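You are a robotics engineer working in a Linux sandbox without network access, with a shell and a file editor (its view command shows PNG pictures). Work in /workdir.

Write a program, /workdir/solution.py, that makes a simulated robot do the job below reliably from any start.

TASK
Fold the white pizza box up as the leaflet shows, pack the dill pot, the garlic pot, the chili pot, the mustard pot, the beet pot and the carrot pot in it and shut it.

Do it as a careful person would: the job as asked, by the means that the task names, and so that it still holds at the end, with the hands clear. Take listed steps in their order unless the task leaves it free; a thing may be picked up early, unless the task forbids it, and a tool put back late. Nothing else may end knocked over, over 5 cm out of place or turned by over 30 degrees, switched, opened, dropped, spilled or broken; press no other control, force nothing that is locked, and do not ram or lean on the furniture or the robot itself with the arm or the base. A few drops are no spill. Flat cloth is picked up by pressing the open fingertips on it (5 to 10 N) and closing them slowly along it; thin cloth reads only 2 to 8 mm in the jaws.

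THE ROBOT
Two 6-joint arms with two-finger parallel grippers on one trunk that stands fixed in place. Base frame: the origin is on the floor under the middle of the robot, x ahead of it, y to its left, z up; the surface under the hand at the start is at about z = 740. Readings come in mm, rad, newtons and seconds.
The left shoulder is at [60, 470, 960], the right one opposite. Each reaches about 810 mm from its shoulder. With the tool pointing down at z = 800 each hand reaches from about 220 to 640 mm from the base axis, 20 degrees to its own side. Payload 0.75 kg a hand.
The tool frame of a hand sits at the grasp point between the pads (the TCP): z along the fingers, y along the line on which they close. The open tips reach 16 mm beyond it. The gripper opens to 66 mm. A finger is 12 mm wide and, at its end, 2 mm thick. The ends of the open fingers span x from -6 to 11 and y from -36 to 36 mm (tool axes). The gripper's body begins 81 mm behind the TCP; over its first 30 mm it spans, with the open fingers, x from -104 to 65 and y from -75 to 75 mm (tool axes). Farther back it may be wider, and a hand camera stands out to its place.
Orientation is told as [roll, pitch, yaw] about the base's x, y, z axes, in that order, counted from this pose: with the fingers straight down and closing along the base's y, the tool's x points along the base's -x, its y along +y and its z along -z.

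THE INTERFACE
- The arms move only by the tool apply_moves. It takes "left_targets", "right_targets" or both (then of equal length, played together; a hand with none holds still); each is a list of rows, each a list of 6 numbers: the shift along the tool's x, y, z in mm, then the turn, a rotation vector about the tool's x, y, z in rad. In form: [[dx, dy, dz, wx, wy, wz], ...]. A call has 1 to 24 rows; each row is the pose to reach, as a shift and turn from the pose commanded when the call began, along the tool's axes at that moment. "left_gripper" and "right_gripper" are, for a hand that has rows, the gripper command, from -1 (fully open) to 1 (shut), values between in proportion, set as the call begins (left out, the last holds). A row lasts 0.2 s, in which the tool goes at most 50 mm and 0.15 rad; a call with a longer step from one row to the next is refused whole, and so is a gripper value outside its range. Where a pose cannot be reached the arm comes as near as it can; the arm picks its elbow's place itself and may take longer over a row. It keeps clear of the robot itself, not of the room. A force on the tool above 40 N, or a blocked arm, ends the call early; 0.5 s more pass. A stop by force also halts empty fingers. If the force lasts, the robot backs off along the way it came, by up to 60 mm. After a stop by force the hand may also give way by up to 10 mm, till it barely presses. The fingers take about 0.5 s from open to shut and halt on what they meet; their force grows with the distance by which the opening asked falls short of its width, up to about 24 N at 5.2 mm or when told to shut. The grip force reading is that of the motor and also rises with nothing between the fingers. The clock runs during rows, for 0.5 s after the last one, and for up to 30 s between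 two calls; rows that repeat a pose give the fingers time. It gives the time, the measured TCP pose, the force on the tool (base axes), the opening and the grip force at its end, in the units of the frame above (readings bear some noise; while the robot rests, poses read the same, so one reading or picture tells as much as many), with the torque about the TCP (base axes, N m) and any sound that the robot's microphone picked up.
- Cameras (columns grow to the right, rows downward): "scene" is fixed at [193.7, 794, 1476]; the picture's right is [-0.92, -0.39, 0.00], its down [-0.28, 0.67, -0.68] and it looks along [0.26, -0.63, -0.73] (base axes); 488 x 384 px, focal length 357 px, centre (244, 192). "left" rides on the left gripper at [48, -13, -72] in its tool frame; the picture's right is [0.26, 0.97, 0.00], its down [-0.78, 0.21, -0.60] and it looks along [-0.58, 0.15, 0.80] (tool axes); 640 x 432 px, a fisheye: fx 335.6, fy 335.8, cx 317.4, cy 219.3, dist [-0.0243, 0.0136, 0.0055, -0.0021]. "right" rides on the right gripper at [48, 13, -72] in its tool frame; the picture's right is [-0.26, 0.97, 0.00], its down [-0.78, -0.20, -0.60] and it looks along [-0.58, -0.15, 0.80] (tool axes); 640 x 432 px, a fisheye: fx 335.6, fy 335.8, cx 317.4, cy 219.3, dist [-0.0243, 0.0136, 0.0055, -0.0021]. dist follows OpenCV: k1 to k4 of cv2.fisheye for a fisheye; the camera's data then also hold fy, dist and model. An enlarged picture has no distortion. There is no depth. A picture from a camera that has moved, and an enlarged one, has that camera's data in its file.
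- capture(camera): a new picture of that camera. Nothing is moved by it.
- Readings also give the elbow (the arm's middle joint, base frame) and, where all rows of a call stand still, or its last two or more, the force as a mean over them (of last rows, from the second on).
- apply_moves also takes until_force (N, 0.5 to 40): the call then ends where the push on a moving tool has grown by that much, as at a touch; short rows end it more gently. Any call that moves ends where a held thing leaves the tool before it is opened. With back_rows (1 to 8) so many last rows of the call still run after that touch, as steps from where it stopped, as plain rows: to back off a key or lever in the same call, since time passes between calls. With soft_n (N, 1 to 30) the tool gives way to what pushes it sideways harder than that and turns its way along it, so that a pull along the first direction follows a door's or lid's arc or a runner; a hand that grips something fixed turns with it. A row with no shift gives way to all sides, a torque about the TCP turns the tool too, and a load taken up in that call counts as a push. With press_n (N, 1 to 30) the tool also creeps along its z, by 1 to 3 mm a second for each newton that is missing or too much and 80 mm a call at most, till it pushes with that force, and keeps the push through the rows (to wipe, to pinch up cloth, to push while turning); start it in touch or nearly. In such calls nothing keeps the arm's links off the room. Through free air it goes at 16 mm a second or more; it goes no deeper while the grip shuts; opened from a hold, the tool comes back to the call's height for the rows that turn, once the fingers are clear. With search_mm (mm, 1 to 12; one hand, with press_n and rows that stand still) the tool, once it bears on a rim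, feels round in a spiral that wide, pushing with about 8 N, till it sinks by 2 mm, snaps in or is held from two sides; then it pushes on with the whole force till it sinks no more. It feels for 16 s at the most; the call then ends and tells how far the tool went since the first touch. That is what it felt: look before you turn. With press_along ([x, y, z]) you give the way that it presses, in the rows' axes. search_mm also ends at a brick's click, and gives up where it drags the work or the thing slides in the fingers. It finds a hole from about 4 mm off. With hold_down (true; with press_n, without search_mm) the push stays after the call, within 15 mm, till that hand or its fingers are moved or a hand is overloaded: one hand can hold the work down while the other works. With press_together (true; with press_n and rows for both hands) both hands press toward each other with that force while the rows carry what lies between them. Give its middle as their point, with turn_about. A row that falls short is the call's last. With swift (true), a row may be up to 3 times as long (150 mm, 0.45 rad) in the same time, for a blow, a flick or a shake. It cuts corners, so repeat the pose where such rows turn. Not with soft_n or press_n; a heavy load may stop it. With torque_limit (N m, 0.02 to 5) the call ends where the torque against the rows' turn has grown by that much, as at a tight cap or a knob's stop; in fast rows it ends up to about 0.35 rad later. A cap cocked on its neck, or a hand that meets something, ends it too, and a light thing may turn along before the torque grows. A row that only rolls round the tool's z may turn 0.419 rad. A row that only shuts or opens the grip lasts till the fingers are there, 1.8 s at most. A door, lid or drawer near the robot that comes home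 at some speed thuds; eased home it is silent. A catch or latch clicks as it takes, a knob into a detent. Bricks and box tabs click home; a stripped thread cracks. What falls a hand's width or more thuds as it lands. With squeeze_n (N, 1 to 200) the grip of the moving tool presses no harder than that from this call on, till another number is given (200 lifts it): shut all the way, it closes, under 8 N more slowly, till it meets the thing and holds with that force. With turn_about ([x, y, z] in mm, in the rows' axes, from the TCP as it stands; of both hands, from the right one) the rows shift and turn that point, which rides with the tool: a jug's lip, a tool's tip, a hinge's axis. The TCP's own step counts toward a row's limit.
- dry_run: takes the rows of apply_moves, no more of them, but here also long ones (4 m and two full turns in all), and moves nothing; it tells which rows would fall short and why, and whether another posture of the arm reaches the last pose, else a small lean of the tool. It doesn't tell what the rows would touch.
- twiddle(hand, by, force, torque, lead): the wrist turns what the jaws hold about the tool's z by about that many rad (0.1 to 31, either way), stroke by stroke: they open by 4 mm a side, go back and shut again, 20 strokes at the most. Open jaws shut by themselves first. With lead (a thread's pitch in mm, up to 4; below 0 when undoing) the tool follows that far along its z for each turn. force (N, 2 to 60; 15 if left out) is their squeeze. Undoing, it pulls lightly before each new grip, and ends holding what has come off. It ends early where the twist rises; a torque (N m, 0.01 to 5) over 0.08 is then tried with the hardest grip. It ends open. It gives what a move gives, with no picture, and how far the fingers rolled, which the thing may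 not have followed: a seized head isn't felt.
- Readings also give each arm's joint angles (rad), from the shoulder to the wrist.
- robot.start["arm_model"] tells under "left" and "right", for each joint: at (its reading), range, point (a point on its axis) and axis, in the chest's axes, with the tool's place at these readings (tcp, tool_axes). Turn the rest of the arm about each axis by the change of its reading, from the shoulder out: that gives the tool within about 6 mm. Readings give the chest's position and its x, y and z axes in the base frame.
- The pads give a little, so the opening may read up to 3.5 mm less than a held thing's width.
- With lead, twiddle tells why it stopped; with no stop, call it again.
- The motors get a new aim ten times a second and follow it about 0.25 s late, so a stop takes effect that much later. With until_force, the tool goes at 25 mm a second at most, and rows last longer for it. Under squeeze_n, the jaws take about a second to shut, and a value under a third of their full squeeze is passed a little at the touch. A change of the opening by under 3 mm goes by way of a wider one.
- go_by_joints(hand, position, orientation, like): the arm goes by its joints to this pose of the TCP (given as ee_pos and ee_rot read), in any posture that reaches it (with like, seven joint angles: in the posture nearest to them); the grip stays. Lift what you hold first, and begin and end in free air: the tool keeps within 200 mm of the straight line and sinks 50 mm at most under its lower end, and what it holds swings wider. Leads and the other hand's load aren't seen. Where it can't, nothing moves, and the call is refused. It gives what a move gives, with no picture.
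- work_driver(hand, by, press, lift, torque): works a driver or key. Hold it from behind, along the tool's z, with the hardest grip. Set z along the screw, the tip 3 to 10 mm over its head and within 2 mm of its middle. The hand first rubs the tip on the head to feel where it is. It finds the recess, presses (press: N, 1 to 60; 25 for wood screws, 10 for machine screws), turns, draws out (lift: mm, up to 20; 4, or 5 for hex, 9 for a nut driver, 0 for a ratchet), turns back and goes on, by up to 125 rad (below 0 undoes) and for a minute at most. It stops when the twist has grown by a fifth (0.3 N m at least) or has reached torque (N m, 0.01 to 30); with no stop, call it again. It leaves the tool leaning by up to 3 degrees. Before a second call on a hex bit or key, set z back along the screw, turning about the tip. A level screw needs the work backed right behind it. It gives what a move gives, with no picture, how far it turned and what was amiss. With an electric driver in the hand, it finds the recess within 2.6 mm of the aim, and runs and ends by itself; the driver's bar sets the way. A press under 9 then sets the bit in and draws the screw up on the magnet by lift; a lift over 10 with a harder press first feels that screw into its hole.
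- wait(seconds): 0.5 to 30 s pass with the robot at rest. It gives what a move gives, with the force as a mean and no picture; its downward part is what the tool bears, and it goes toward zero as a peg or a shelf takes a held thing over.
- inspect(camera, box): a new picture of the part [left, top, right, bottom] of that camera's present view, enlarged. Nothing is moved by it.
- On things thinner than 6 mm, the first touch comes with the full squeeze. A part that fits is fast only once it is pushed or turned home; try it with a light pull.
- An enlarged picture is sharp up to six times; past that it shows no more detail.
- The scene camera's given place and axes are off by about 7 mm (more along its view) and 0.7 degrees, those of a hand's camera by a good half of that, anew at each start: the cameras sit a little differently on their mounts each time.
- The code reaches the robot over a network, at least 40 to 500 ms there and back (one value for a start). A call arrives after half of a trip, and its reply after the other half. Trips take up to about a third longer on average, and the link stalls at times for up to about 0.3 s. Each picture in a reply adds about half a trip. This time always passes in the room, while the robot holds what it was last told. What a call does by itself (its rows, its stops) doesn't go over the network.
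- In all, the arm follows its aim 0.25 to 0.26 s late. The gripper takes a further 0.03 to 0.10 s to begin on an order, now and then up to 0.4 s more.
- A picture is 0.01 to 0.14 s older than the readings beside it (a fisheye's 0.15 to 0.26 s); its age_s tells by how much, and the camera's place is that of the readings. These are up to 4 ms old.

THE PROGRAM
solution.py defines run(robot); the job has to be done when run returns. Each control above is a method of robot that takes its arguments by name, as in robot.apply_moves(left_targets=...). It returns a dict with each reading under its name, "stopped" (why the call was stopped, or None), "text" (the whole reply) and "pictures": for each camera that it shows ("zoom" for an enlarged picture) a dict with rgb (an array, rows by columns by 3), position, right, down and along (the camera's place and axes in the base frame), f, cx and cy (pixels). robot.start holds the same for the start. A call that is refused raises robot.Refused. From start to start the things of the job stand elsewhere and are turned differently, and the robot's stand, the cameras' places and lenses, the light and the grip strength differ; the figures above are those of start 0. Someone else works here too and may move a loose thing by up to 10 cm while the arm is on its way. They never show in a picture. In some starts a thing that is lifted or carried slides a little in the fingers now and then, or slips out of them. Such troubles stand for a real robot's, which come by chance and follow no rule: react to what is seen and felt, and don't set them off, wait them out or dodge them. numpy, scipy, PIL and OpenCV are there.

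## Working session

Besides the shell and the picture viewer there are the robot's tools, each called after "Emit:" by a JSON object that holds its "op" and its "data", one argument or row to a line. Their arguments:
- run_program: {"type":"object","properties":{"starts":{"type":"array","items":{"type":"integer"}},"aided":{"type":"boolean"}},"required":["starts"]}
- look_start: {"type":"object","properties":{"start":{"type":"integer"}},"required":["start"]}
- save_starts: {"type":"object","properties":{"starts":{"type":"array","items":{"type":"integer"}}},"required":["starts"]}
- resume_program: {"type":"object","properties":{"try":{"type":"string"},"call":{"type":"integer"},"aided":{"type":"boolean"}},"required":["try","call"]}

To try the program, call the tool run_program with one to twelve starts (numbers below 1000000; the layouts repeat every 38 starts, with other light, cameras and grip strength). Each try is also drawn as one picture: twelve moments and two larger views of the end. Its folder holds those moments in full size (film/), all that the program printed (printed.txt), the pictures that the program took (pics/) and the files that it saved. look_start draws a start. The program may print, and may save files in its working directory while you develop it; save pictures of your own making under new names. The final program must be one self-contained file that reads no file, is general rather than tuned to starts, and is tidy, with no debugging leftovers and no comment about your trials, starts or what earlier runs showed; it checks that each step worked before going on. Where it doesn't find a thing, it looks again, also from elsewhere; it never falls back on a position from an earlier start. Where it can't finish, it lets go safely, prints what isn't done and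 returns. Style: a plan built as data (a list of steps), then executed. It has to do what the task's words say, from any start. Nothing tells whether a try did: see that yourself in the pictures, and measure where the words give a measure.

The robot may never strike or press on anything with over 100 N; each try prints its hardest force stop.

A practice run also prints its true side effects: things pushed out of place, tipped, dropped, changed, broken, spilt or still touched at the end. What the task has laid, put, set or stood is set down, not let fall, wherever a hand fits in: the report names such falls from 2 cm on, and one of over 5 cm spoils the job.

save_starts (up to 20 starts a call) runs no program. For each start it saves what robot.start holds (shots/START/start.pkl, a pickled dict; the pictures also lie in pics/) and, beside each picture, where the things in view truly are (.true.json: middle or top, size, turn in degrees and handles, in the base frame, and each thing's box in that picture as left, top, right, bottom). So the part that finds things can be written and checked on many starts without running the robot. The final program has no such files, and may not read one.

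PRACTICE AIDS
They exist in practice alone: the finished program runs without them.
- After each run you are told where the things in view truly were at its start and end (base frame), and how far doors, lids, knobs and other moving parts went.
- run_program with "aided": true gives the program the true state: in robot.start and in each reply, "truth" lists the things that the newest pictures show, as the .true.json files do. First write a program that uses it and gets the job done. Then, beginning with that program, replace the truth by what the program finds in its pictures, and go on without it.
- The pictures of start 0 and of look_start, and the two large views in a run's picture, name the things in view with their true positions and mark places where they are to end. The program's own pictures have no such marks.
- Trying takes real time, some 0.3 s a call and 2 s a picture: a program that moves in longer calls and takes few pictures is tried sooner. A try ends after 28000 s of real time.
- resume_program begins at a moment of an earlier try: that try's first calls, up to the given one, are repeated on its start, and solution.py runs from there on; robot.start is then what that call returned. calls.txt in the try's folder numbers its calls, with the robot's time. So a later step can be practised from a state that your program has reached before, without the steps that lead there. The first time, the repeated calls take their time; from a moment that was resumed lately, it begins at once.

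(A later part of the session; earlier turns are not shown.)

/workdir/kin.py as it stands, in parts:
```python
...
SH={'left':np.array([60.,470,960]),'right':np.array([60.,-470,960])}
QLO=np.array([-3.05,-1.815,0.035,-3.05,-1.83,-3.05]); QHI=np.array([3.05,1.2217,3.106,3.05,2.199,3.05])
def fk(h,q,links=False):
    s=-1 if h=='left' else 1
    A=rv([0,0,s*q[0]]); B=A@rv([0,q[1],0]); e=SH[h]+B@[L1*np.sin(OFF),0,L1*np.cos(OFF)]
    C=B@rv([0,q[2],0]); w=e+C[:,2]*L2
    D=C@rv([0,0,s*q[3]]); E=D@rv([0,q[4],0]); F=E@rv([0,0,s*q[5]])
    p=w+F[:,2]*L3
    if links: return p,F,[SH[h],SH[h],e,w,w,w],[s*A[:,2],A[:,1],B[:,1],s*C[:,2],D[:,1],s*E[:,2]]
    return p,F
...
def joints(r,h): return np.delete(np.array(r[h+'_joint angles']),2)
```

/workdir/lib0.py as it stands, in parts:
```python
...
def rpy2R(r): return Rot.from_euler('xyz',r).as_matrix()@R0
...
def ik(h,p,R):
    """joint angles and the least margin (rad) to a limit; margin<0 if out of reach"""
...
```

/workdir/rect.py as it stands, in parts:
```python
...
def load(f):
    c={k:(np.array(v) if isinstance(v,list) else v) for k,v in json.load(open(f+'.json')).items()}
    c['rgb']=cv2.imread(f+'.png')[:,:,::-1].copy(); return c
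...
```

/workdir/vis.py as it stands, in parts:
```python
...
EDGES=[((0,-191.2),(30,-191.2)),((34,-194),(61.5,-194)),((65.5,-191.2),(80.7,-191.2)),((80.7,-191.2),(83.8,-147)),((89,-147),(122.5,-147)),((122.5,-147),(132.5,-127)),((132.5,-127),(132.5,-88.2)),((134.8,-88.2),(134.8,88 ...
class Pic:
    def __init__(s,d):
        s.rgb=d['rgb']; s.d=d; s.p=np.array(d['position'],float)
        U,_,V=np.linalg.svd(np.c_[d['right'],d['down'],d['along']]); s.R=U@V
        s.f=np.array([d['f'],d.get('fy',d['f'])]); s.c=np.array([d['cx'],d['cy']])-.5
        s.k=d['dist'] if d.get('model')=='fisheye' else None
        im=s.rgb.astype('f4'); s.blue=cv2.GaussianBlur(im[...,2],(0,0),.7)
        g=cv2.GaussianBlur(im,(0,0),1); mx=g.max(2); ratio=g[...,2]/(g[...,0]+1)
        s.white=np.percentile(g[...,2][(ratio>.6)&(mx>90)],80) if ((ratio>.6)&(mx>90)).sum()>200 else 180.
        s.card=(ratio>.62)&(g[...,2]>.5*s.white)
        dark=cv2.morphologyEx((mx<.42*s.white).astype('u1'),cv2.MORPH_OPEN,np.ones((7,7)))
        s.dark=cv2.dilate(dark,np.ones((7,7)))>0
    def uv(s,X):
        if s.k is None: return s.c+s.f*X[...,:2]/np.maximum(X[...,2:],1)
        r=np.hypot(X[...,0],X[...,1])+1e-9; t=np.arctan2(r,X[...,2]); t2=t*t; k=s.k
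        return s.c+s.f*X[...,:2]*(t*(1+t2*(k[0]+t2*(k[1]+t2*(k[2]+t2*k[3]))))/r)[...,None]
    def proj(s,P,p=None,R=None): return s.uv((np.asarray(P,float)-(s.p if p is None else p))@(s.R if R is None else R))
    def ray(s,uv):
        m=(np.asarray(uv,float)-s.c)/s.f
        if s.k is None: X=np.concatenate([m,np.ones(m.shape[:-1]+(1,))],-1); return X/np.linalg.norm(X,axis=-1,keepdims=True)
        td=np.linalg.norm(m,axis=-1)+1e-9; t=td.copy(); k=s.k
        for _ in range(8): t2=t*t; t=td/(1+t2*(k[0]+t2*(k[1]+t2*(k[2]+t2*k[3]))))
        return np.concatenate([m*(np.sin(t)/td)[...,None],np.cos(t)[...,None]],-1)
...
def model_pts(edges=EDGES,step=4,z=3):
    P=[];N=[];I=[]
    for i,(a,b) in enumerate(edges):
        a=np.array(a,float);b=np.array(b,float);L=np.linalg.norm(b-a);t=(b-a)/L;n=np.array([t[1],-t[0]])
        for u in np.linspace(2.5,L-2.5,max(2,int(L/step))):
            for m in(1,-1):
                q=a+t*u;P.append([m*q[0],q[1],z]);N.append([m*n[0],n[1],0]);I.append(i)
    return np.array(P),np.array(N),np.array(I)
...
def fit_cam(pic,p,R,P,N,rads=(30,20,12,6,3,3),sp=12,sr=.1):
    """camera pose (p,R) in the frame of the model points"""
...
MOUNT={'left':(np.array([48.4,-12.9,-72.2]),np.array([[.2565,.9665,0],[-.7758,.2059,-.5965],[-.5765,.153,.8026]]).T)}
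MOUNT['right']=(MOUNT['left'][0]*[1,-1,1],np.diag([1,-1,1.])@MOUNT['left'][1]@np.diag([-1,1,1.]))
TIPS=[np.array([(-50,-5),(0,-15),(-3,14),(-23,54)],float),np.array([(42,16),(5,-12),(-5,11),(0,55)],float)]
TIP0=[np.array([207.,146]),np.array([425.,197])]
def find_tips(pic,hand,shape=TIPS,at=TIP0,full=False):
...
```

```bash
cd /workdir; cat > t.py <<'E'
from vis import *
D=pickle.load(open('runs/008_start11/d.pkl','rb'))
def line(i):
    r,c=D[i]; m=np.array(r['left_ee_pos']); q=ik('left',m,rpy2R(r['left_ee_rot']))[0]
    print(i,c[0]-[420,150,850],m-c[0],np.round(np.degrees(q-ik('left',*c)[0]),2).tolist(),r['left_contact_force'])
for i in [0,1,2,3,4,5,6,9,10,11,12,13,14,16,22,23,24,25,26,29,33,36,38,40,42,50,53,55,62,65,68,70,72]+list(range(89,109,2))+list(range(110,126)): line(i)
E
python3 t.py
```

```text
0 [0. 0. 0.] [ 1.5 -2.2  8. ] [-0.03, -0.51, -0.79, 0.3, 0.82, 0.24] [1.1, -1.1, 1.0]
1 [0. 0. 0.] [ 1.3 -2.1  6.4] [-0.03, -0.41, -0.62, 0.3, 0.56, 0.25] [-0.3, -0.7, 1.5]
2 [0. 0. 0.] [ 1.1 -2.   6.1] [-0.02, -0.43, -0.53, 0.3, 0.48, 0.25] [0.3, -0.2, 0.7]
3 [ 0.  0. -3.] [ 1.6 -2.2  7.4] [-0.05, -0.55, -0.58, 0.31, 0.5, 0.11] [0.7, 0.2, 1.9]
4 [ 0.  0. -6.] [ 1.7 -2.4  7.6] [-0.04, -0.54, -0.64, 0.31, 0.55, 0.11] [0.9, -0.4, 1.5]
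5 [ 0.  0. -9.] [ 1.6 -2.3  6.9] [-0.04, -0.52, -0.54, 0.31, 0.43, 0.11] [0.2, -0.9, 0.6]
6 [  0.   0. -12.] [ 1.7 -2.5  7. ] [-0.03, -0.5, -0.6, 0.31, 0.46, 0.12] [-0.2, -0.9, 2.1]
9 [  0.   0. -21.] [ 1.3 -2.1  7.3] [-0.03, -0.65, -0.39, 0.32, 0.41, 0.1] [0.9, -0.3, 1.2]
10 [  0.   0. -18.] [ 1.1 -2.1  2.9] [-0.01, -0.17, -0.32, 0.31, 0.02, 0.13] [0.2, -0.1, -0.3]
11 [  0.   0. -15.] [ 0.  -1.  -0.6] [-0.01, 0.18, -0.19, 0.27, 0.03, 0.15] [-1.1, -0.4, -0.3]
12 [  0.   0. -12.] [-0.9  0.2 -3.3] [-0.05, 0.44, -0.09, 0.29, 0.11, 0.1] [-0.6, -0.8, -0.1]
13 [ 0.  0. -9.] [-1.9  0.9 -6.2] [-0.03, 0.64, 0.18, 0.28, -0.12, 0.12] [0.5, 0.3, -0.8]
14 [ 0.  0. -6.] [-3.2  1.8 -8.7] [-0.0, 0.84, 0.37, 0.25, -0.1, 0.17] [0.6, -1.3, -0.4]
16 [0. 0. 0.] [ -3.9   2.2 -11.4] [-0.0, 1.17, 0.34, 0.31, 0.0, 0.13] [0.0, -0.4, -2.2]
22 [ 0.  0. 18.] [ -3.5   2.2 -11.7] [-0.0, 1.22, 0.32, 0.22, 0.06, 0.19] [-0.4, -0.6, -1.3]
23 [ 0.  0. 21.] [ -2.9   1.6 -11.2] [-0.03, 1.27, 0.13, 0.3, 0.12, 0.01] [-1.5, -0.7, -2.0]
24 [ 0.  0. 18.] [-2.2  1.1 -7.5] [-0.03, 0.95, -0.09, 0.28, 0.38, 0.03] [1.0, -1.3, -1.3]
25 [ 0.  0. 15.] [-1.2  0.4 -4.4] [-0.04, 0.69, -0.29, 0.26, 0.47, 0.03] [1.3, -1.0, -0.8]
26 [ 0.  0. 12.] [-0.1 -0.8 -1.3] [-0.03, 0.48, -0.57, 0.28, 0.55, 0.03] [1.6, -1.7, -0.3]
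29 [0. 0. 3.] [ 0.8 -2.   4.7] [0.02, -0.27, -0.51, 0.25, 0.43, 0.09] [-0.2, -1.0, 1.1]
33 [-6.  0.  0.] [ 1.1 -0.6 -1.3] [-0.12, 0.46, -0.54, 0.21, 0.29, -0.1] [2.5, -1.5, -0.2]
36 [-15.   0.   0.] [ 0.   0.9 -6.5] [-0.15, 0.95, -0.27, 0.19, 0.1, -0.13] [4.2, -3.5, -1.1]
38 [-21.   0.   0.] [-0.2  0.5 -6.8] [-0.12, 0.93, -0.16, 0.25, -0.11, -0.13] [3.4, -3.1, -1.2]
40 [-15.   0.   0.] [-3.   0.2 -3.4] [0.15, 0.13, 0.51, 0.22, -0.26, 0.16] [-1.7, 1.7, 0.3]
42 [-9.  0.  0.] [-2.5 -0.3  2.1] [0.14, -0.59, 0.59, 0.24, -0.2, 0.21] [-2.4, 1.8, 0.2]
50 [15.  0.  0.] [-2.1 -0.5  2.5] [0.11, -0.66, 0.67, 0.25, -0.35, 0.12] [-3.1, 3.3, 0.1]
53 [18.  0.  0.] [ 0.8 -0.9  2.5] [-0.07, -0.21, -0.15, 0.25, 0.01, -0.06] [0.4, -0.4, -0.4]
55 [12.  0.  0.] [ 0.6 -0.5 -3.1] [-0.11, 0.6, -0.42, 0.29, 0.13, -0.11] [2.6, -2.1, -0.5]
62 [ 0. -6.  0.] [-1.9  2.5 -5.1] [-0.14, 0.27, 0.59, 0.19, -0.25, -0.11] [-1.6, 0.8, -1.2]
65 [  0. -15.   0.] [-1.2  1.1  2.7] [-0.09, -0.75, 0.78, 0.24, -0.39, -0.07] [-2.2, 3.0, 0.3]
68 [  0. -18.   0.] [-0.5 -2.   2.7] [0.12, -0.27, -0.08, 0.23, -0.01, 0.14] [0.3, -0.5, 0.3]
70 [  0. -12.   0.] [-0.4 -1.6 -2.2] [0.06, 0.41, -0.28, 0.31, -0.0, 0.1] [2.4, -2.3, -0.3]
72 [ 0. -6.  0.] [-1.8 -1.  -6.9] [0.16, 0.96, -0.27, 0.19, 0.08, 0.25] [3.4, -3.5, -1.1]
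89 [0. 0. 0.] [-0.6  1.1  2.8] [-0.14, -0.67, 0.59, 0.25, -0.28, -0.14] [-2.6, 2.2, 0.5]
91 [0. 0. 0.] [-1.1  0.5  2.3] [-0.11, -0.62, 0.61, 0.39, -0.34, -0.14] [-3.0, 3.0, 0.8]
93 [0. 0. 0.] [ 0.1 -2.1  0.8] [0.11, 0.22, -0.57, 0.18, 0.37, 0.13] [1.8, -1.8, 0.5]
95 [0. 0. 0.] [-0.8 -0.3 -7.7] [0.08, 1.1, -0.34, 0.04, 0.05, 0.06] [3.0, -3.5, -1.9]
97 [0. 0. 0.] [-1.4 -0.3 -6.4] [0.1, 1.09, -0.6, 0.06, 0.64, 0.1] [3.4, -2.6, -0.6]
99 [0. 0. 0.] [-0.5  0.5  3. ] [-0.13, -0.65, 0.51, 0.34, -0.3, -0.17] [-2.5, 2.2, -0.3]
101 [0. 0. 0.] [-0.4  0.3  2.8] [-0.13, -0.53, 0.35, 0.36, -0.15, -0.5] [-2.4, 1.4, 0.9]
103 [0. 0. 0.] [-0.2  0.1  2.9] [-0.14, -0.51, 0.3, 0.4, -0.16, -0.13] [-1.7, 0.2, 0.6]
105 [0. 0. 0.] [-0.2  0.   2.9] [-0.11, -0.54, 0.35, 0.34, -0.24, 0.14] [-2.2, 1.9, -0.5]
107 [0. 0. 0.] [-0.3 -0.1  2.8] [-0.11, -0.52, 0.33, 0.38, -0.22, 0.0] [-0.5, 0.4, 0.9]
110 [  0.   0. -80.] [ 3.4 -3.3  7.2] [-0.08, -0.58, -0.54, 0.32, 0.2, -0.39] [1.1, -1.2, 0.7]
111 [  0.   0. -83.] [ 2.8 -2.9  6.3] [-0.1, -0.55, -0.39, 0.42, 0.11, -0.47] [0.1, -0.9, 0.4]
112 [  0.   0. -86.] [ 3.  -3.1  6.6] [-0.07, -0.59, -0.37, 0.33, 0.05, -0.38] [0.2, -0.4, 0.7]
113 [  0.   0. -89.] [ 2.7 -2.8  6.3] [-0.1, -0.59, -0.32, 0.42, 0.08, -0.48] [0.1, -0.2, 1.1]
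114 [  0.   0. -92.] [ 2.2 -2.4  5.4] [-0.08, -0.48, -0.32, 0.36, 0.17, -0.41] [-0.7, 1.0, 1.5]
115 [  0.   0. -95.] [ 1.8 -2.3  5. ] [-0.07, -0.47, -0.25, 0.41, 0.13, -0.44] [-2.2, 0.0, 1.7]
116 [  0.   0. -98.] [ 2.  -2.4  7.8] [-0.06, -0.8, -0.25, 0.36, 0.42, -0.28] [-1.1, 1.5, 5.5]
117 [   0.    0. -101.] [ 2.7 -2.8 11. ] [-0.07, -1.14, -0.35, 0.31, 0.73, -0.15] [-3.0, 2.9, 12.2]
118 [   0.    0. -104.] [ 2.9 -2.9 13.9] [-0.04, -1.51, -0.3, 0.22, 0.96, 0.05] [-6.3, 5.0, 17.4]
119 [   0.    0. -107.] [ 3.7 -3.3 16.9] [-0.09, -1.89, -0.23, 0.29, 1.0, 0.13] [-6.3, 5.9, 22.2]
120 [   0.    0. -110.] [ 4.2 -3.5 19.9] [-0.11, -2.27, -0.17, 0.29, 1.16, 0.27] [-7.5, 7.4, 25.3]
121 [   0.    0. -113.] [ 4.4 -3.6 23. ] [-0.09, -2.68, -0.1, 0.19, 1.41, 0.47] [-9.6, 8.9, 29.8]
122 [   0.    0. -116.] [ 5.2 -4.4 25.9] [-0.08, -3.0, -0.15, 0.2, 1.53, 0.58] [-10.5, 9.7, 34.2]
123 [  5.4  -4.9 -89.8] [0. 0. 0.] [0.0, 0.0, 0.0, 0.0, 0.0, 0.0] [-1.5, 0.6, 2.0]
124 [  7.1  -6.1 -89.6] [0. 0. 0.] [0.0, 0.0, 0.0, 0.0, 0.0, 0.0] [-0.2, -0.5, 4.7]
125 [  7.6  -6.5 -89.6] [0. 0. 0.] [0.0, 0.0, 0.0, 0.0, 0.0, 0.0] [-0.2, 1.2, 5.7]
```

```bash
cd /workdir; cat > core.py <<'E'
import numpy as np, cv2, pickle
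from scipy import ndimage as ndi
from scipy.optimize import least_squares
from scipy.spatial.transform import Rotation as Rot
np.set_printoptions(precision=1,suppress=True,linewidth=200)
A=lambda *v:np.array(v,float)
R0=np.diag([-1.,1,-1])
def rv(v): return cv2.Rodrigues(np.asarray(v,float))[0]
def lv(R): return Rot.from_matrix(R).as_rotvec()
def Rz(d): return rv([0,0,np.radians(d)])
def Ry(d): return rv([0,np.radians(d),0])
def Rx(d): return rv([np.radians(d),0,0])
def rpy2R(r): return Rot.from_euler('xyz',r).as_matrix()@R0
def R2rpy(R): return Rot.from_matrix(R@R0).as_euler('xyz')
def tool(az,tilt,spin=0): return Rz(az)@Ry(-tilt)@R0@Rz(spin)
E
cat kin.py >> core.py
python3 - <<'E'
s=open('/workdir/vis.py').read()
s=s[s.index('class Pic'):]
s=s.replace("TIPS=[np.array([(-50,-5),(0,-15),(-3,14),(-23,54)],float),np.array([(42,16),(5,-12),(-5,11),(0,55)],float)]","TIPS=[np.array([[-48.1,-7.1],[1.7,-15.6],[-1.7,15.6],[-20.7,52.9]]),np.array([[44.7,11.1],[6.3,-13.0],[-6.3,13.0],[1.0,52.4]])]").replace("TIP0=[np.array([207.,146]),np.array([425.,197])]","TIP0=[np.array([213.,141]),np.array([419.5,191])]")
E="""EDGES=[((0,-191.55),(30,-191.55)),((34,-194.5),(61.5,-194.5)),((65.5,-191.5),(80.7,-191.5)),((80.7,-191.5),(83.6,-147)),((89,-147.3),(122.5,-147.3)),((122.5,-147),(132.5,-127)),((132.45,-127),(132.45,-88.2)),((134.35,-88.2),(134.35,88.2)),((132.45,88.2),(132.45,122)),((133.45,122.5),(123.2,142.8)),((122.5,144.4),(92,144.45)),((121.8,188),(121.8,290)),((122.3,291.1),(83.8,306.2)),((78.2,310.4),(66.6,349.3)),((65.5,353.3),(0,353.3))]
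"""
open('/workdir/core.py','a').write(E+s)
E
cat >> core.py <<'E'
TIP=A(4.3,0,16.3)
MP,MN,MI=model_pts()
class Arm:
    def __init__(s,bot,h):
        s.b=bot; s.h=h; s.dq=np.zeros(6); s.mount=MOUNT[h]; s.cmd=s.read()
        s.up=np.radians([.12,.6,.55,.1,.35,.15]); s.dn=np.radians([.12,1.15,.5,.25,.45,.15]); s.dir=np.zeros(6); s.dz=0
    def read(s): return np.array(s.b.last[s.h+'_ee_pos']),rpy2R(s.b.last[s.h+'_ee_rot'])
    def q(s):
        j=joints(s.b.last,s.h); q,_=ik(s.h,*s.read())
        return j if q is None or abs(q-j).max()>.02 else (q+j)/2
    def pose(s): return fk(s.h,s.q()+s.dq)
    def opening(s): return s.b.last[s.h+'_opening']
    def force(s): return np.array(s.b.last[s.h+'_contact_force'])
    def solve(s,p,R):
        q,m=ik(s.h,p,R)
        if q is None: raise RuntimeError(f'{s.h} unreachable {p} {m}')
        q=q-s.dq
        if (q>QHI-.005).any() or (q<QLO).any(): raise RuntimeError(f'{s.h} limit {p} {np.degrees(q)}')
        return q
    def rows(s,way,step,ang,push=None,joint=False):
        p,R=s.pose(); q=s.q(); qs=[]
        for pp,RR in way:
            pp=np.array(pp,float); w=lv(R.T@RR)
            if joint:
                q0=s.solve(p,R); q1=s.solve(pp,RR); k=max(1,int(np.ceil(abs(q1-q0)@[600,600,450,0,200,0]/step)),int(np.ceil(abs(q1-q0).max()/ang)))
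                qs+=[q0+(q1-q0)*i/k for i in range(1,k+1)]
            else:
                k=max(1,int(np.ceil(max(np.linalg.norm(pp-p)/step,np.linalg.norm(w)/ang))))
                qs+=[s.solve(p+(pp-p)*i/k,R@rv(w*i/k)) for i in range(1,k+1)]
            p,R=pp,RR
        out=[]
        for g in qs:
            d=g-q; mv=abs(d)>.0007; s.dir=np.where(mv,np.sign(d),s.dir); q=np.where(mv,g,q)
            c=g+np.where(s.dir>0,s.up,np.where(s.dir<0,-s.dn,0)); c=np.clip(c,QLO+.002,QHI-.002); c[2]=max(c[2],.21)
            P,Q=fk(s.h,c); out.append((P if push is None else P+push,Q))
        s.goal=qs[-1]; s.moved=qs[-1]-(qs[-3] if len(qs)>2 else s.q())
        fine=[]; p,R=s.cmd
        for P,Q in out:
            w=lv(R.T@Q); k=int(np.ceil(max(np.linalg.norm(P-p)/48,np.linalg.norm(w)/.145,1e-6)))
            fine+=[(p+(P-p)*i/k,R@rv(w*i/k)) for i in range(1,k+1)]; p,R=P,Q
        return fine
    def learn(s):
        qc,_=ik(s.h,*s.cmd)
        if qc is None: return
        e=qc-s.q(); ok=abs(s.moved)>.01
        s.up=np.where(ok&(s.moved>0),s.up+.4*(np.clip(e,-.01,.035)-s.up),s.up); s.dn=np.where(ok&(s.moved<0),s.dn+.4*(np.clip(-e,-.01,.035)-s.dn),s.dn)
    def go(s,way,grip=None,step=35,ang=.13,push=None,joint=False,free=False,**kw):
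        r=s.b.send({s.h:s.rows(way,step,ang,push,joint)},{s.h:grip},**kw)
        if free and not r['stopped']: s.learn()
        return r
    def to(s,p,R,tol=.7,n=4,via=[],**kw):
        s.go(list(via)+[(p,R)],free=True,**kw); return s.settle(p,R,tol,n)
    def settle(s,p,R,tol=.7,n=4):
        g=s.solve(p,R)
        for i in range(n):
            P,Q=s.pose()
            if np.linalg.norm(P-p)<tol and np.linalg.norm(lv(Q@R.T))<.008: return True
            e=g-s.q(); qc,_=ik(s.h,*s.cmd); big=abs(e)>A(.0008,.0008,.001,.003,.002,.004)
            rev=big&(np.sign(e)!=s.dir)
            c=np.where(rev,g+np.where(e>0,s.up,-s.dn)*.85,np.where(big,qc+e,qc)); s.dir=np.where(big,np.sign(e),s.dir)
            s.b.send({s.h:[fk(s.h,np.clip(c,QLO,QHI))]},{})
        return False
    def grip(s,g,n=3,**kw): return s.b.send({s.h:[s.cmd]*n},{s.h:g},**kw)
    def tip(s,side=0):
        p,R=s.pose(); return p+R@(TIP+[0,side*s.opening()/2,0])
    def look(s):
        pic=Pic(s.b.cap(s.h)); pic.q=s.camq(pic); pic.p,pic.R=s.cam(pic.q); return pic
    def camq(s,pic):
        mp,mR=MOUNT[s.h]; R=pic.R@mR.T; return ik(s.h,pic.p-R@mp,R)[0]
    def cam(s,q,dq=None,mount=None):
        p,R=fk(s.h,q+(s.dq if dq is None else dq)); mp,mR=mount or s.mount; return p+R@mp,R@mR
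    def calibrate(s,views,c,yaw,fixed=False):
        tips=np.median([find_tips(v[0],s.h) for v in views],0); mp,mR=MOUNT[s.h]; pic0=views[0][0]
        sg=1 if s.h=='left' else -1; T=np.array([TIP+[0,-sg*32.9,0],TIP+[0,sg*32.9,0]])
        def parts(x): return np.radians(x[:6]),(mp+x[6:9],rv(np.radians(x[9:12]))@mR),c+x[12:15],yaw+x[15]
        sig=A(1.5,1,1,1.5,2,3,3,3,3,.4,.4,.4,*([.3,.3,.3,.1] if fixed else [20,20,1.5,3]))
        def f(x):
            dq,m,cc,y=parts(x); Q=Rz(y); out=[x/sig,(pic0.proj(T,*m)-tips).ravel()/.7]
            for pic,P,tgt,nv in views:
                p,R=s.cam(pic.q,dq,m); r=((pic.proj(P,Q.T@(p-cc),Q.T@R)-tgt)*nv).sum(1)
                out.append(r/np.sqrt(np.sqrt(1+(r/.7)**2))/1.2)
            return np.concatenate(out)
        o=least_squares(f,np.zeros(16)); s.dq,s.mount,c,yaw=parts(o.x)
        print('cal',s.h,np.round(o.x,2).tolist(),'tips',o.fun[16:20]*.7,'px %.2f'%(np.median(abs(o.fun[20:]))*1.2))
        return c,yaw
class Bot:
    def __init__(s,robot):
        s.r=robot; s.last=robot.start; s.n=0; s.T={}; s.upd(robot.start)
        s.L=Arm(s,'left'); s.R=Arm(s,'right'); s.arm={'left':s.L,'right':s.R}
    def upd(s,r):
        for t in r.get('truth') or []: s.T[t['name'].replace('white pizza box','').strip() or 'box']=t
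    def send(s,P,G,**kw):
        n=max(len(v) for v in P.values())
        for a in range(0,n,24):
            k=dict(kw); part={h:[v[min(i,len(v)-1)] for i in range(a,min(n,a+24))] for h,v in P.items()}
            for h,v in part.items():
                p0,Ra=s.arm[h].cmd
                k[h+'_targets']=[np.r_[Ra.T@(p-p0),lv(Ra.T@R)].tolist() for p,R in v]
                if G.get(h) is not None: k[h+'_gripper']=float(G[h])
            s.last=r=s.r.apply_moves(**k); s.n+=1; s.upd(r)
            for h in P: s.arm[h].cmd=part[h][-1]
            L=[l for l in r['text'].split('\n') if not l.startswith(('left_','right_','chest','clock','left joints','right joints','stops so'))]
            if L: print('   TXT',s.n,' | '.join(L)[:300])
            if r['stopped'] or 'out of reach' in r['text']:
                for h in P: s.arm[h].cmd=s.arm[h].read(); s.arm[h].dir=np.zeros(6)
                break
        return s.last
    def cap(s,c):
        r=s.r.capture(camera=c); s.n+=1; s.upd(r); return r['pictures'][c]
    def zoom(s,c,box):
        r=s.r.inspect(camera=c,box=[int(b) for b in box]); s.n+=1; s.upd(r); return r['pictures']['zoom']
    def zoom_at(s,p,half):
        c=s.sc; d=np.array(p)-c['position']; z=d@c['along']
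        u=c['cx']+c['f']*(d@c['right'])/z; v=c['cy']+c['f']*(d@c['down'])/z; k=half*c['f']/z
        return s.zoom('scene',[max(0,u-k*1.27),max(0,v-k),min(488,u+k*1.27),min(384,v+k)])
    def ang(s):
        b=s.T['box']; ab=lambda k:''.join(w[0] for w in k.split())
        return f"box {b['centre']} {b['yaw']} {b['tilt']} "+' '.join(f"{ab(k)}={t['now']:.0f}" for k,t in s.T.items() if 'now' in t and abs(t['now'])>0.9)
    def W(s,*v): return s.c+Rz(s.yaw)@A(*v)
    def inv(s,p): return Rz(-s.yaw)@(p-s.c)
    def survey(s):
        a=s.L; views=[]; sh=SH['left']
        for tgt,spin,tilt,hgt in (((0,40),0,15,230),((0,150),80,20,170),((0,-30),150,10,150),((0,60),-70,25,150),((0,-20),-140,5,190)):
            t=s.W(*tgt,0); az=np.degrees(np.arctan2(*(t-sh)[1::-1]))
            R=Rz(az+spin)@Ry(tilt)@R0; look=R@MOUNT['left'][1][:,2]
            for shift in range(0,200,20):
                p=t-look*hgt/-look[2]-R@MOUNT['left'][0]+(sh-t)*[1,1,0]/np.linalg.norm((sh-t)[:2])*shift
                p[0]=np.clip(p[0],260,s.c[0]+40)
                if ik('left',p,R)[1]>.1: break
            a.go([(p,R)],joint=True,free=True); a.grip(-1,2); pic=a.look(); Q=Rz(s.yaw)
            pp,RR,i=fit_cam(pic,Q.T@(pic.p-s.c),Q.T@pic.R,MP,MN)
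            if i['good']>.7*i['nvis']: views.append((pic,MP[i['ok']],i['tgt'],i['nv'][i['ok']]))
        s.c,s.yaw=a.calibrate(views,s.c,s.yaw); print('box',s.c,s.yaw,len(views))
    def state(s): return dict(c=s.c,yaw=s.yaw,sc=s.sc,arms={h:{k:v for k,v in a.__dict__.items() if k!='b'} for h,a in s.arm.items()})
    def save(s,name): pickle.dump((s.n,s.state()),open(name+'.pkl','wb')); print('saved',name,'at call',s.n)
    def load(s,path):
        s.n,d=pickle.load(open(path,'rb')); s.c,s.yaw,s.sc=d['c'],d['yaw'],d['sc']
        for h in d['arms']: s.arm[h].__dict__.update(d['arms'][h])
E
cat > e6.py <<'E'
def run(robot):
    import os; print(os.getcwd(),os.path.exists('/workdir/core.py'))
    B=Bot(robot); B.sc={k:v for k,v in robot.start['pictures']['scene'].items() if k!='rgb'}
    b=B.T['box']; B.c=A(*b['centre'][:2],740); B.yaw=b['yaw']
    B.R.go([(A(300,-450,1080),R0)],joint=True)
    B.survey(); a=B.L
    R=Rz(B.yaw+90)@R0
    a.to(B.W(0,0,80),R,joint=True); B.save('cal')
    rng=np.random.default_rng(0)
    for i in range(6):
        p=B.W(0,0,80)+rng.uniform(-30,30,3); n=B.n; a.go([(p,R)],free=True); e=a.pose()[0]-p; a.settle(p,R); print(e,a.pose()[0]-p,B.n-n)
    print(np.degrees(a.up),np.degrees(a.dn))
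    for z in (30,15,10,8,6,4,2,0,-2,-4):
        a.go([(B.W(0,0,z)-R@TIP,R)],grip=1); print(z,B.inv(a.tip()),a.force())
E
cat core.py e6.py > solution.py
```

```text
(no output)
```

Emit:
{"op": "run_program", "data": {
  "starts": [11],
  "aided": true
}}

```text
start 11: the program ran to its end; ended at 91 s after 60 calls; force stops 0; side effects: tb box is still touched; picture: runs/009_start11/film.png
truly, at the start (base frame, mm): white pizza box middle [379.0, 112.0, 741.0], turned -3.0 degrees; dill pot middle [406.0, -206.0, 752.0], turned -114.0 degrees; white pizza box inside top [379.0, 114.0, 743.0], turned -3.0 degrees; garlic pot middle [335.0, -279.0, 752.0], turned -87.0 degrees; chili pot middle [409.0, -115.0, 752.0], turned -159.0 degrees; mustard pot middle [610.0, -90.0, 752.0], turned 152.0 degrees; beet pot middle [566.0, -219.0, 752.0], turned 67.0 degrees; carrot pot middle [335.0, -207.0, 752.0], turned 177.0 degrees; white pizza box front wall middle [374.0, -4.0, 741.0], turned to -0.0 degrees (shut 90.0, open 0.0); white pizza box wall top middle [373.0, -31.0, 741.0], turned to -0.0 degrees (shut 90.0, open 0.0); white pizza box left front ear middle [264.0, 0.0, 741.0], turned to -0.0 degrees (shut 90.0, open 0.0); white pizza box inner wall middle [372.0, -58.0, 741.0], turned to 0.0 degrees (shut 90.0, open 0.0); white pizza box left side middle [269.0, 117.0, 741.0], turned to 0.0 degrees (shut 90.0, open 0.0); white pizza box right front ear middle [484.0, -10.0, 741.0], turned to -0.0 degrees (shut 90.0, open 0.0); wiper cage middle [340.0, -390.0, 768.0], turned -70.0 degrees; white pizza box right side middle [490.0, 107.0, 741.0], turned to 0.0 degrees (shut 90.0, open 0.0)
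truly, at the end (base frame, mm): white pizza box middle [381.0, 110.0, 741.0], turned -3.0 degrees; dill pot middle [406.0, -206.0, 752.0], turned -114.0 degrees; white pizza box inside top [381.0, 112.0, 743.0], turned -3.0 degrees; garlic pot middle [335.0, -279.0, 752.0], turned -87.0 degrees; chili pot middle [409.0, -115.0, 752.0], turned -159.0 degrees; mustard pot middle [610.0, -90.0, 752.0], turned 152.0 degrees; beet pot middle [566.0, -219.0, 752.0], turned 67.0 degrees; carrot pot middle [335.0, -207.0, 752.0], turned 177.0 degrees; white pizza box right side middle [491.0, 105.0, 741.0], turned to 0.0 degrees (shut 90.0, open 0.0); white pizza box left side middle [270.0, 115.0, 741.0], turned to 0.0 degrees (shut 90.0, open 0.0); white pizza box back wall middle [386.0, 226.0, 741.0], turned to 0.0 degrees (shut 90.0, open 0.0); white pizza box front wall middle [376.0, -6.0, 741.0], turned to 0.0 degrees (shut 90.0, open 0.0); white pizza box wall top middle [375.0, -33.0, 741.0], turned to -0.0 degrees (shut 90.0, open 0.0); white pizza box right back ear middle [496.0, 220.0, 741.0], turned to 0.0 degrees (shut 90.0, open 0.0); white pizza box left back ear middle [276.0, 230.0, 742.0], turned to 0.1 degrees (shut 90.0, open 0.0); white pizza box right front ear middle [486.0, -12.0, 742.0], turned to 0.0 degrees (shut 90.0, open 0.0)
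truly, parts that move: white pizza box front wall turns from 90 (shut) to 0 (open) degrees: -0 at the start, -0 to -0 on the way, 0 at the end; white pizza box wall top turns from 90 (shut) to 0 (open) degrees: -0 at the start, -0 to -0 on the way, -0 at the end; white pizza box left front ear turns from 90 (shut) to 0 (open) degrees: -0 at the start, -0 to -0 on the way, -0 at the end; white pizza box inner wall turns from 90 (shut) to 0 (open) degrees: 0 at the start, 0 to 0 on the way, 0 at the end; white pizza box left side turns from 90 (shut) to 0 (open) degrees: 0 at the start, 0 to 0 on the way, 0 at the end; white pizza box right front ear turns from 90 (shut) to 0 (open) degrees: -0 at the start, -0 to -0 on the way, 0 at the end; white pizza box right side turns from 90 (shut) to 0 (open) degrees: 0 at the start, 0 to 0 on the way, 0 at the end; white pizza box back wall turns from 90 (shut) to 0 (open) degrees: -0 at the start, -0 to -0 on the way, 0 at the end
/workdir/runs/009_start11 True
cal left [0.16, -0.01, 0.15, -0.07, -2.11, -3.24, 1.07, -2.74, -4.27, 0.34, 0.13, 0.04, 5.9, -2.91, -1.27, 0.19] tips [-0.2 -0.6  0.8 -0.5] px 0.11
box [384.9 109.1 738.7] -2.8143604948806065 5
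saved cal at call 24
[ 0.2 -0.5  0.5] [-0.3  0.5  0.6] 5
[1.4 0.1 1. ] [-0.3  0.6 -0.6] 5
[-1.2 -0.7 -1.2] [-0.8 -0.1  1.2] 5
[0.4 0.4 0.9] [ 0.2  0.1 -0.3] 2
[-1.   0.3 -1. ] [-0.4  0.5 -0.3] 5
[ 0.3 -0.6 -0.1] [0.1 0.2 0.1] 4
[ 0.1  0.6  0.6 -0.2  0.2  0.4] [0.1 1.  0.5 0.3 0.3 0.2]
30 [ 0.2  0.2 30.9] [-2.2  3.1  0.8]
15 [ 0.3  0.4 15.5] [-0.3 -0.4  0.5]
10 [ 1.6 -0.7 11.2] [-2.1  3.   2. ]
8 [0.6 0.2 8.4] [ 0.6 -0.7  1.2]
6 [-0.1  0.8  5.9] [ 0.  -0.7  1.4]
4 [ 1.  -0.1  4.6] [-2.1  2.1  0.8]
2 [ 1.2 -0.2  3.1] [-0.3  0.5 10.8]
0 [ 1.  -0.1  2.9] [-1.5  2.3 10.4]
-2 [ 2.5 -1.5  3.1] [-5.2  6.2 10.2]
-4 [ 2.8 -1.7  2.8] [-1.4  2.1 18.2]
```

```bash
cd /workdir; cat > e7.py <<'E'
import sys; sys.path.insert(0,'/workdir')
from core import *
Z=A(0,0,1)
def run(robot):
    B=Bot(robot); B.load('/workdir/runs/009_start11/cal.pkl'); a=B.L
    H=B.W(86.5,0,0); u=Rz(B.yaw)@A(1,0,0); L=47.9; s=1
    def pose(pa,za,phi,w):
        f=np.radians(phi); e=u*np.cos(f)+Z*np.sin(f); z=u*np.sin(f)-Z*np.cos(f); R=np.c_[np.cross(s*e,z),s*e,z]
        return H+u*pa+Z*(za+2*max(0,np.sin(f)))+e*w/2-R@TIP,R
    if ik('left',*pose(-15,3,0,66))[1]<.3: s=-1
    print('spin',s,pose(-15,3,0,66)[1][:,0])
    def say(t):
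        p,R=a.pose(); w=a.opening(); ta,tb=a.tip(-s)-H,a.tip(s)-H
        print(t,'A',A(ta@u,ta[2]),'B',A(tb@u,tb[2]),'w',w,B.last['left_gripper_force'],'F',a.force(),B.ang())
    a.to(*pose(-15,30,-2,66),grip=-1); a.to(*pose(-15,6,-2,66),step=10); say('above')
    a.go([pose(-15,3,-2,66)],push=-4*Z,step=2); B.zoom_at(H,70); say('down')
    a.grip(1,8,squeeze_n=4); say('squeeze')
    w=a.opening(); pa=(a.tip(-s)-H)@u; aa=w-L
    for phi in (3,8,14,20,26,32):
        th=np.radians(phi)+np.arcsin(aa*np.sin(np.radians(phi))/L); w=np.sqrt(L*L+aa*aa+2*aa*L*np.cos(th))
        a.go([pose(pa,3,phi,w)],push=-4*Z,ang=.03); B.zoom_at(H,70); say(phi)
    a.grip(-1,4); B.zoom_at(H,70); say('open')
    p,R=a.pose(); a.go([(p+Z*60,R)]); B.zoom_at(H,70); say('up')
    robot.wait(seconds=10); B.zoom_at(H,70); say('wait')
E
cp e7.py solution.py
```

```text
(no output)
```

Emit:
{"op": "resume_program", "data": {
  "try": "009_start11",
  "call": 24,
  "aided": true
}}

```text
start 11: the program ran to its end; ended at 97 s after 28 calls; force stops 0; side effects: none; picture: runs/010_start11/film.png
truly, at the start (base frame, mm): white pizza box middle [379.0, 112.0, 741.0], turned -3.0 degrees; dill pot middle [406.0, -206.0, 752.0], turned -114.0 degrees; white pizza box inside top [379.0, 114.0, 743.0], turned -3.0 degrees; garlic pot middle [335.0, -279.0, 752.0], turned -87.0 degrees; chili pot middle [409.0, -115.0, 752.0], turned -159.0 degrees; mustard pot middle [610.0, -90.0, 752.0], turned 152.0 degrees; beet pot middle [566.0, -219.0, 752.0], turned 67.0 degrees; carrot pot middle [335.0, -207.0, 752.0], turned 177.0 degrees; white pizza box front wall middle [374.0, -4.0, 741.0], turned to -0.0 degrees (shut 90.0, open 0.0); white pizza box wall top middle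 [373.0, -31.0, 741.0], turned to -0.0 degrees (shut 90.0, open 0.0); white pizza box left front ear middle [264.0, 0.0, 741.0], turned to -0.0 degrees (shut 90.0, open 0.0); white pizza box inner wall middle [372.0, -58.0, 741.0], turned to 0.0 degrees (shut 90.0, open 0.0); white pizza box left side middle [269.0, 117.0, 741.0], turned to 0.0 degrees (shut 90.0, open 0.0); white pizza box right front ear middle [484.0, -10.0, 741.0], turned to -0.0 degrees (shut 90.0, open 0.0); wiper cage middle [340.0, -390.0, 768.0], turned -70.0 degrees; white pizza box right side middle [490.0, 107.0, 741.0], turned to 0.0 degrees (shut 90.0, open 0.0)
truly, at the end (base frame, mm): white pizza box middle [383.0, 108.0, 741.0], turned -2.0 degrees; dill pot middle [406.0, -206.0, 752.0], turned -114.0 degrees; white pizza box inside top [383.0, 110.0, 743.0], turned -2.0 degrees; garlic pot middle [335.0, -279.0, 752.0], turned -87.0 degrees; chili pot middle [409.0, -115.0, 752.0], turned -159.0 degrees; mustard pot middle [610.0, -90.0, 752.0], turned 152.0 degrees; beet pot middle [566.0, -219.0, 752.0], turned 67.0 degrees; carrot pot middle [335.0, -207.0, 752.0], turned 177.0 degrees; white pizza box right side middle [493.0, 103.0, 742.0], turned to 0.1 degrees (shut 90.0, open 0.0); white pizza box right back ear middle [498.0, 218.0, 742.0], turned to 0.1 degrees (shut 90.0, open 0.0); white pizza box right front ear middle [488.0, -14.0, 742.0], turned to 0.0 degrees (shut 90.0, open 0.0); white pizza box back wall middle [388.0, 224.0, 741.0], turned to 0.0 degrees (shut 90.0, open 0.0); white pizza box front wall middle [378.0, -8.0, 742.0], turned to 0.1 degrees (shut 90.0, open 0.0); white pizza box wall top middle [377.0, -35.0, 742.0], turned to 0.0 degrees (shut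 90.0, open 0.0); white pizza box inner wall middle [375.0, -62.0, 742.0], turned to 0.0 degrees (shut 90.0, open 0.0); white pizza box left side middle [272.0, 113.0, 741.0], turned to -0.0 degrees (shut 90.0, open 0.0)
truly, parts that move: white pizza box front wall turns from 90 (shut) to 0 (open) degrees: -0 at the start, -0 to 0.1 on the way, 0.1 at the end; white pizza box wall top turns from 90 (shut) to 0 (open) degrees: -0 at the start, -0 to -0 on the way, 0 at the end; white pizza box left front ear turns from 90 (shut) to 0 (open) degrees: -0 at the start, -0 to -0 on the way, -0 at the end; white pizza box inner wall turns from 90 (shut) to 0 (open) degrees: 0 at the start, 0 to 0 on the way, 0 at the end; white pizza box left side turns from 90 (shut) to 0 (open) degrees: 0 at the start, 0 to 0 on the way, -0 at the end; white pizza box right front ear turns from 90 (shut) to 0 (open) degrees: -0 at the start, -0 to -0 on the way, 0 at the end; white pizza box right side turns from 90 (shut) to 0 (open) degrees: 0 at the start, 0 to 1.2 on the way, 0.1 at the end; white pizza box back wall turns from 90 (shut) to 0 (open) degrees: -0 at the start, -0 to -0 on the way, 0 at the end
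spin -1 [-0. -1.  0.]
above A [-14.2   4.7] B [51.7  2.8] w 65.9 0.1 F [ 5.9 -4.9 -1.7] box [379.0, 112.0, 741.0] -3.0 0 
down A [-13.6   3. ] B [52.2  0.6] w 65.9 0.1 F [-5.5  4.8  5.1] box [380.0, 111.0, 741.0] -3.0 0 
squeeze A [-4.   2.9] B [44.9  1.2] w 48.9 4.8 F [-0.3  0.8  6.5] box [377.0, 111.0, 741.0] -3.0 0 
3 A [6.1 3.4] B [35.9  5.2] w 29.9 0.0 F [ 2.2 -1.6  0.3] box [385.0, 109.0, 741.0] -2.0 0 rs=1
8 A [20.3  3.3] B [20.4  3.3] w 0.1 25.4 F [ 4.2 -4.5  0. ] box [391.0, 107.0, 741.0] -2.0 0 
14 A [19.1  3.4] B [19.2  3.4] w 0.1 25.9 F [ 3.4 -3.6 -1.4] box [391.0, 107.0, 741.0] -2.0 0 
20 A [17.8  5.5] B [17.9  5.6] w 0.1 26.2 F [ 3.7 -3.6 -1.9] box [391.0, 107.0, 741.0] -2.0 0 
26 A [16.7  8.7] B [16.8  8.8] w 0.1 25.8 F [ 4.  -3.3 -2.4] box [391.0, 107.0, 741.0] -2.0 0 
32 A [15.2 11.2] B [15.3 11.3] w 0.1 26.2 F [ 3.2 -3.3 -1.5] box [391.0, 107.0, 741.0] -2.0 0 
open A [-6.7  4.2] B [48.1 39.4] w 65.2 0.0 F [ 1.2 -0.5  0.2] box [384.0, 108.0, 741.0] -2.0 0 
up A [-7.2 63.8] B [48.  99.4] w 65.7 0.1 F [ 0.6 -0.4 -2.5] box [383.0, 108.0, 741.0] -2.0 0 
wait A [-7.2 63.8] B [48.  99.4] w 65.7 0.1 F [ 0.6 -0.4 -2.5] box [383.0, 108.0, 741.0] -2.0 0
```

```bash
cd /workdir; cat > e7.py <<'E'
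import sys; sys.path.insert(0,'/workdir')
from core import *
Z=A(0,0,1)
def run(robot):
    B=Bot(robot); B.load('/workdir/runs/009_start11/cal.pkl'); a=B.L
    H=B.W(86.5,0,0); u=Rz(B.yaw)@A(1,0,0); L=47.9; s=-1
    def pose(pa,za,phi,w):
        f=np.radians(phi); e=u*np.cos(f)+Z*np.sin(f); z=u*np.sin(f)-Z*np.cos(f); R=np.c_[np.cross(s*e,z),s*e,z]
        return H+u*pa+Z*(za+2*max(0,np.sin(f)))+e*w/2-R@TIP,R
    def say(t):
        p,R=a.pose(); w=a.opening(); ta,tb=a.tip(-s)-H,a.tip(s)-H
        print(t,'A',A(ta@u,ta[2]),'B',A(tb@u,tb[2]),'w',w,B.last['left_gripper_force'],'F',a.force(),B.ang())
    a.to(*pose(-16,30,-1.5,66),grip=-1); a.to(*pose(-16,6,-1.5,66),step=10); say('above')
    d=8
    a.go([pose(-16,3,-1.5,66)],push=-d*Z,step=2); say('down')
    a.grip(1,8,squeeze_n=2.5); B.zoom_at(H+u*20,50); say('squeeze')
    w=a.opening(); pa=(a.tip(-s)-H)@u; aa=w-L
    for phi in (1,3,5,8,11,14,18,22,26,30,34):
        d=np.clip(d+(13-a.force()[2])*.4,3,20)
        th=np.radians(phi)+np.arcsin(aa*np.sin(np.radians(phi))/L); w=np.sqrt(L*L+aa*aa+2*aa*L*np.cos(th))
        a.go([pose(pa,3,phi,w)],push=-d*Z,ang=.03)
        if phi in(3,8,18,34): B.zoom_at(H+u*20,50)
        say((phi,round(d)))
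    a.grip(-1,4); B.zoom_at(H+u*20,50); say('open')
    p,R=a.pose(); a.go([(p+Z*60,R)]); B.zoom_at(H+u*20,50); say('up')
    robot.wait(seconds=10); B.zoom_at(H+u*20,50); say('wait')
E
cp e7.py solution.py
```

```text
(no output)
```

Emit:
{"op": "resume_program", "data": {
  "try": "009_start11",
  "call": 24,
  "aided": true
}}

```text
start 11: the program crashed; ended at 86 s after 26 calls; force stops 0; side effects: tb box is still touched; picture: runs/011_start11/film.png
truly, at the start (base frame, mm): white pizza box middle [379.0, 112.0, 741.0], turned -3.0 degrees; dill pot middle [406.0, -206.0, 752.0], turned -114.0 degrees; white pizza box inside top [379.0, 114.0, 743.0], turned -3.0 degrees; garlic pot middle [335.0, -279.0, 752.0], turned -87.0 degrees; chili pot middle [409.0, -115.0, 752.0], turned -159.0 degrees; mustard pot middle [610.0, -90.0, 752.0], turned 152.0 degrees; beet pot middle [566.0, -219.0, 752.0], turned 67.0 degrees; carrot pot middle [335.0, -207.0, 752.0], turned 177.0 degrees; white pizza box front wall middle [374.0, -4.0, 741.0], turned to -0.0 degrees (shut 90.0, open 0.0); white pizza box wall top middle [373.0, -31.0, 741.0], turned to -0.0 degrees (shut 90.0, open 0.0); white pizza box left front ear middle [264.0, 0.0, 741.0], turned to -0.0 degrees (shut 90.0, open 0.0); white pizza box inner wall middle [372.0, -58.0, 741.0], turned to 0.0 degrees (shut 90.0, open 0.0); white pizza box left side middle [269.0, 117.0, 741.0], turned to 0.0 degrees (shut 90.0, open 0.0); white pizza box right front ear middle [484.0, -10.0, 741.0], turned to -0.0 degrees (shut 90.0, open 0.0); wiper cage middle [340.0, -390.0, 768.0], turned -70.0 degrees; white pizza box right side middle [490.0, 107.0, 741.0], turned to 0.0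 degrees (shut 90.0, open 0.0)
truly, at the end (base frame, mm): white pizza box middle [397.0, 106.0, 741.0], turned -1.0 degrees; dill pot middle [406.0, -206.0, 752.0], turned -114.0 degrees; white pizza box inside top [397.0, 107.0, 743.0], turned -1.0 degrees; garlic pot middle [335.0, -279.0, 752.0], turned -87.0 degrees; chili pot middle [409.0, -115.0, 752.0], turned -159.0 degrees; mustard pot middle [610.0, -90.0, 752.0], turned 152.0 degrees; beet pot middle [566.0, -219.0, 752.0], turned 67.0 degrees; carrot pot middle [335.0, -207.0, 752.0], turned 177.0 degrees; white pizza box right side middle [507.0, 104.0, 742.0], turned to 0.2 degrees (shut 90.0, open 0.0); white pizza box right back ear middle [509.0, 219.0, 742.0], turned to 0.1 degrees (shut 90.0, open 0.0); white pizza box right front ear middle [505.0, -14.0, 742.0], turned to 0.0 degrees (shut 90.0, open 0.0); white pizza box back wall middle [399.0, 221.0, 741.0], turned to 0.0 degrees (shut 90.0, open 0.0); white pizza box front wall middle [395.0, -10.0, 741.0], turned to 0.0 degrees (shut 90.0, open 0.0); white pizza box wall top middle [394.0, -38.0, 741.0], turned to -0.0 degrees (shut 90.0, open 0.0); white pizza box left side middle [286.0, 107.0, 741.0], turned to -0.0 degrees (shut 90.0, open 0.0); white pizza box inner wall middle [394.0, -65.0, 741.0], turned to -0.0 degrees (shut 90.0, open 0.0)
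truly, parts that move: white pizza box front wall turns from 90 (shut) to 0 (open) degrees: -0 at the start, -0 to 0.1 on the way, 0 at the end; white pizza box wall top turns from 90 (shut) to 0 (open) degrees: -0 at the start, -0 to -0 on the way, -0 at the end; white pizza box left front ear turns from 90 (shut) to 0 (open) degrees: -0 at the start, -0 to -0 on the way, -0 at the end; white pizza box inner wall turns from 90 (shut) to 0 (open) degrees: 0 at the start, 0 to 0 on the way, -0 at the end; white pizza box left side turns from 90 (shut) to 0 (open) degrees: 0 at the start, 0 to 0 on the way, -0 at the end; white pizza box right front ear turns from 90 (shut) to 0 (open) degrees: -0 at the start, -0 to -0 on the way, 0 at the end; white pizza box right side turns from 90 (shut) to 0 (open) degrees: 0 at the start, 0 to 0.2 on the way, 0.2 at the end; white pizza box back wall turns from 90 (shut) to 0 (open) degrees: -0 at the start, -0 to 0.1 on the way, 0 at the end
above A [-14.8   8.8] B [51.  7.] w 65.9 0.0 F [ 0.5 -0.6 -1.9] box [379.0, 112.0, 741.0] -3.0 0 
down A [-14.3   2.8] B [51.6  1.2] w 65.9 0.5 F [-3.8  2.9 16.7] box [379.0, 112.0, 741.0] -3.0 0 
squeeze A [-13.    2.9] B [50.7  1.5] w 63.8 1.9 F [-2.1  2.5 16.6] box [381.0, 111.0, 741.0] -3.0 0 
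(1, 7) A [-1.7  3.2] B [40.6  4.3] w 42.4 0.0 F [ 0.8 -1.3  1.4] box [388.0, 108.0, 741.0] -2.0 0 
(3, 11) A [8.5 2.8] B [31.8  4.3] w 23.3 0.9 F [ 0.7 -0.7  8.2] box [394.0, 105.0, 741.0] -2.0 0 
(5, 13) A [20.   2.7] B [20.1  2.7] w 0.1 1.0 F [ 1.1 -2.1  6.8] box [399.0, 104.0, 741.0] -1.0 0 
(8, 16) A [21.9  2.9] B [22.   2.9] w 0.1 0.1 F [ 4.6 -3.7  5.4] box [401.0, 102.0, 741.0] -1.0 0 
(11, 19) A [22.4  3.4] B [22.5  3.4] w 0.1 0.3 F [ 3.  -4.   6.3] box [402.0, 102.0, 741.0] -1.0 0 
(14, 20) A [23.1  3.4] B [23.2  3.4] w 0.1 0.1 F [ 3.7 -4.8  4.8] box [402.0, 102.0, 741.0] -1.0 0 
(18, 20) A [21.6  3.7] B [21.7  3.8] w 0.1 0.0 F [ 3.4 -3.7  3.5] box [401.0, 103.0, 741.0] -1.0 0 
(22, 20) A [19.9  3.6] B [20.   3.7] w 0.1 0.0 F [ 3.6 -4.6  3. ] box [400.0, 104.0, 741.0] -1.0 0 
(26, 20) A [17.5  3.9] B [17.6  4. ] w 0.1 0.0 F [ 3.5 -3.8  1.6] box [398.0, 105.0, 741.0] -1.0 0 
(30, 20) A [14.8  4.1] B [14.9  4.2] w 0.1 0.0 F [ 3.7 -4.2 -0.2] box [397.0, 105.0, 741.0] -1.0 0 
Traceback (most recent call last):
  File "solution.py", line 21, in run
    a.go([pose(pa,3,phi,w)],push=-d*Z,ang=.03)
    ~~~~^^^^^^^^^^^^^^^^^^^^^^^^^^^^^^^^^^^^^^
  File "/workdir/core.py", line 168, in go
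    r=s.b.send({s.h:s.rows(way,step,ang,push,joint)},{s.h:grip},**kw)
                    ~~~~~~^^^^^^^^^^^^^^^^^^^^^^^^^
  File "/workdir/core.py", line 149, in rows
    qs+=[s.solve(p+(pp-p)*i/k,R@rv(w*i/k)) for i in range(1,k+1)]
         ~~~~~~~^^^^^^^^^^^^^^^^^^^^^^^^^^
  File "/workdir/core.py", line 138, in solve
    if (q>QHI-.005).any() or (q<QLO).any(): raise RuntimeError(f'{s.h} limit {p} {np.degrees(q)}')
                                            ^^^^^^^^^^^^^^^^^^^^^^^^^^^^^^^^^^^^^^^^^^^^^^^^^^^^^^
RuntimeError: left limit [475.5 107.9 767.8] [ 49.   43.1  89.2 -46.6  34.3 176.5]
```

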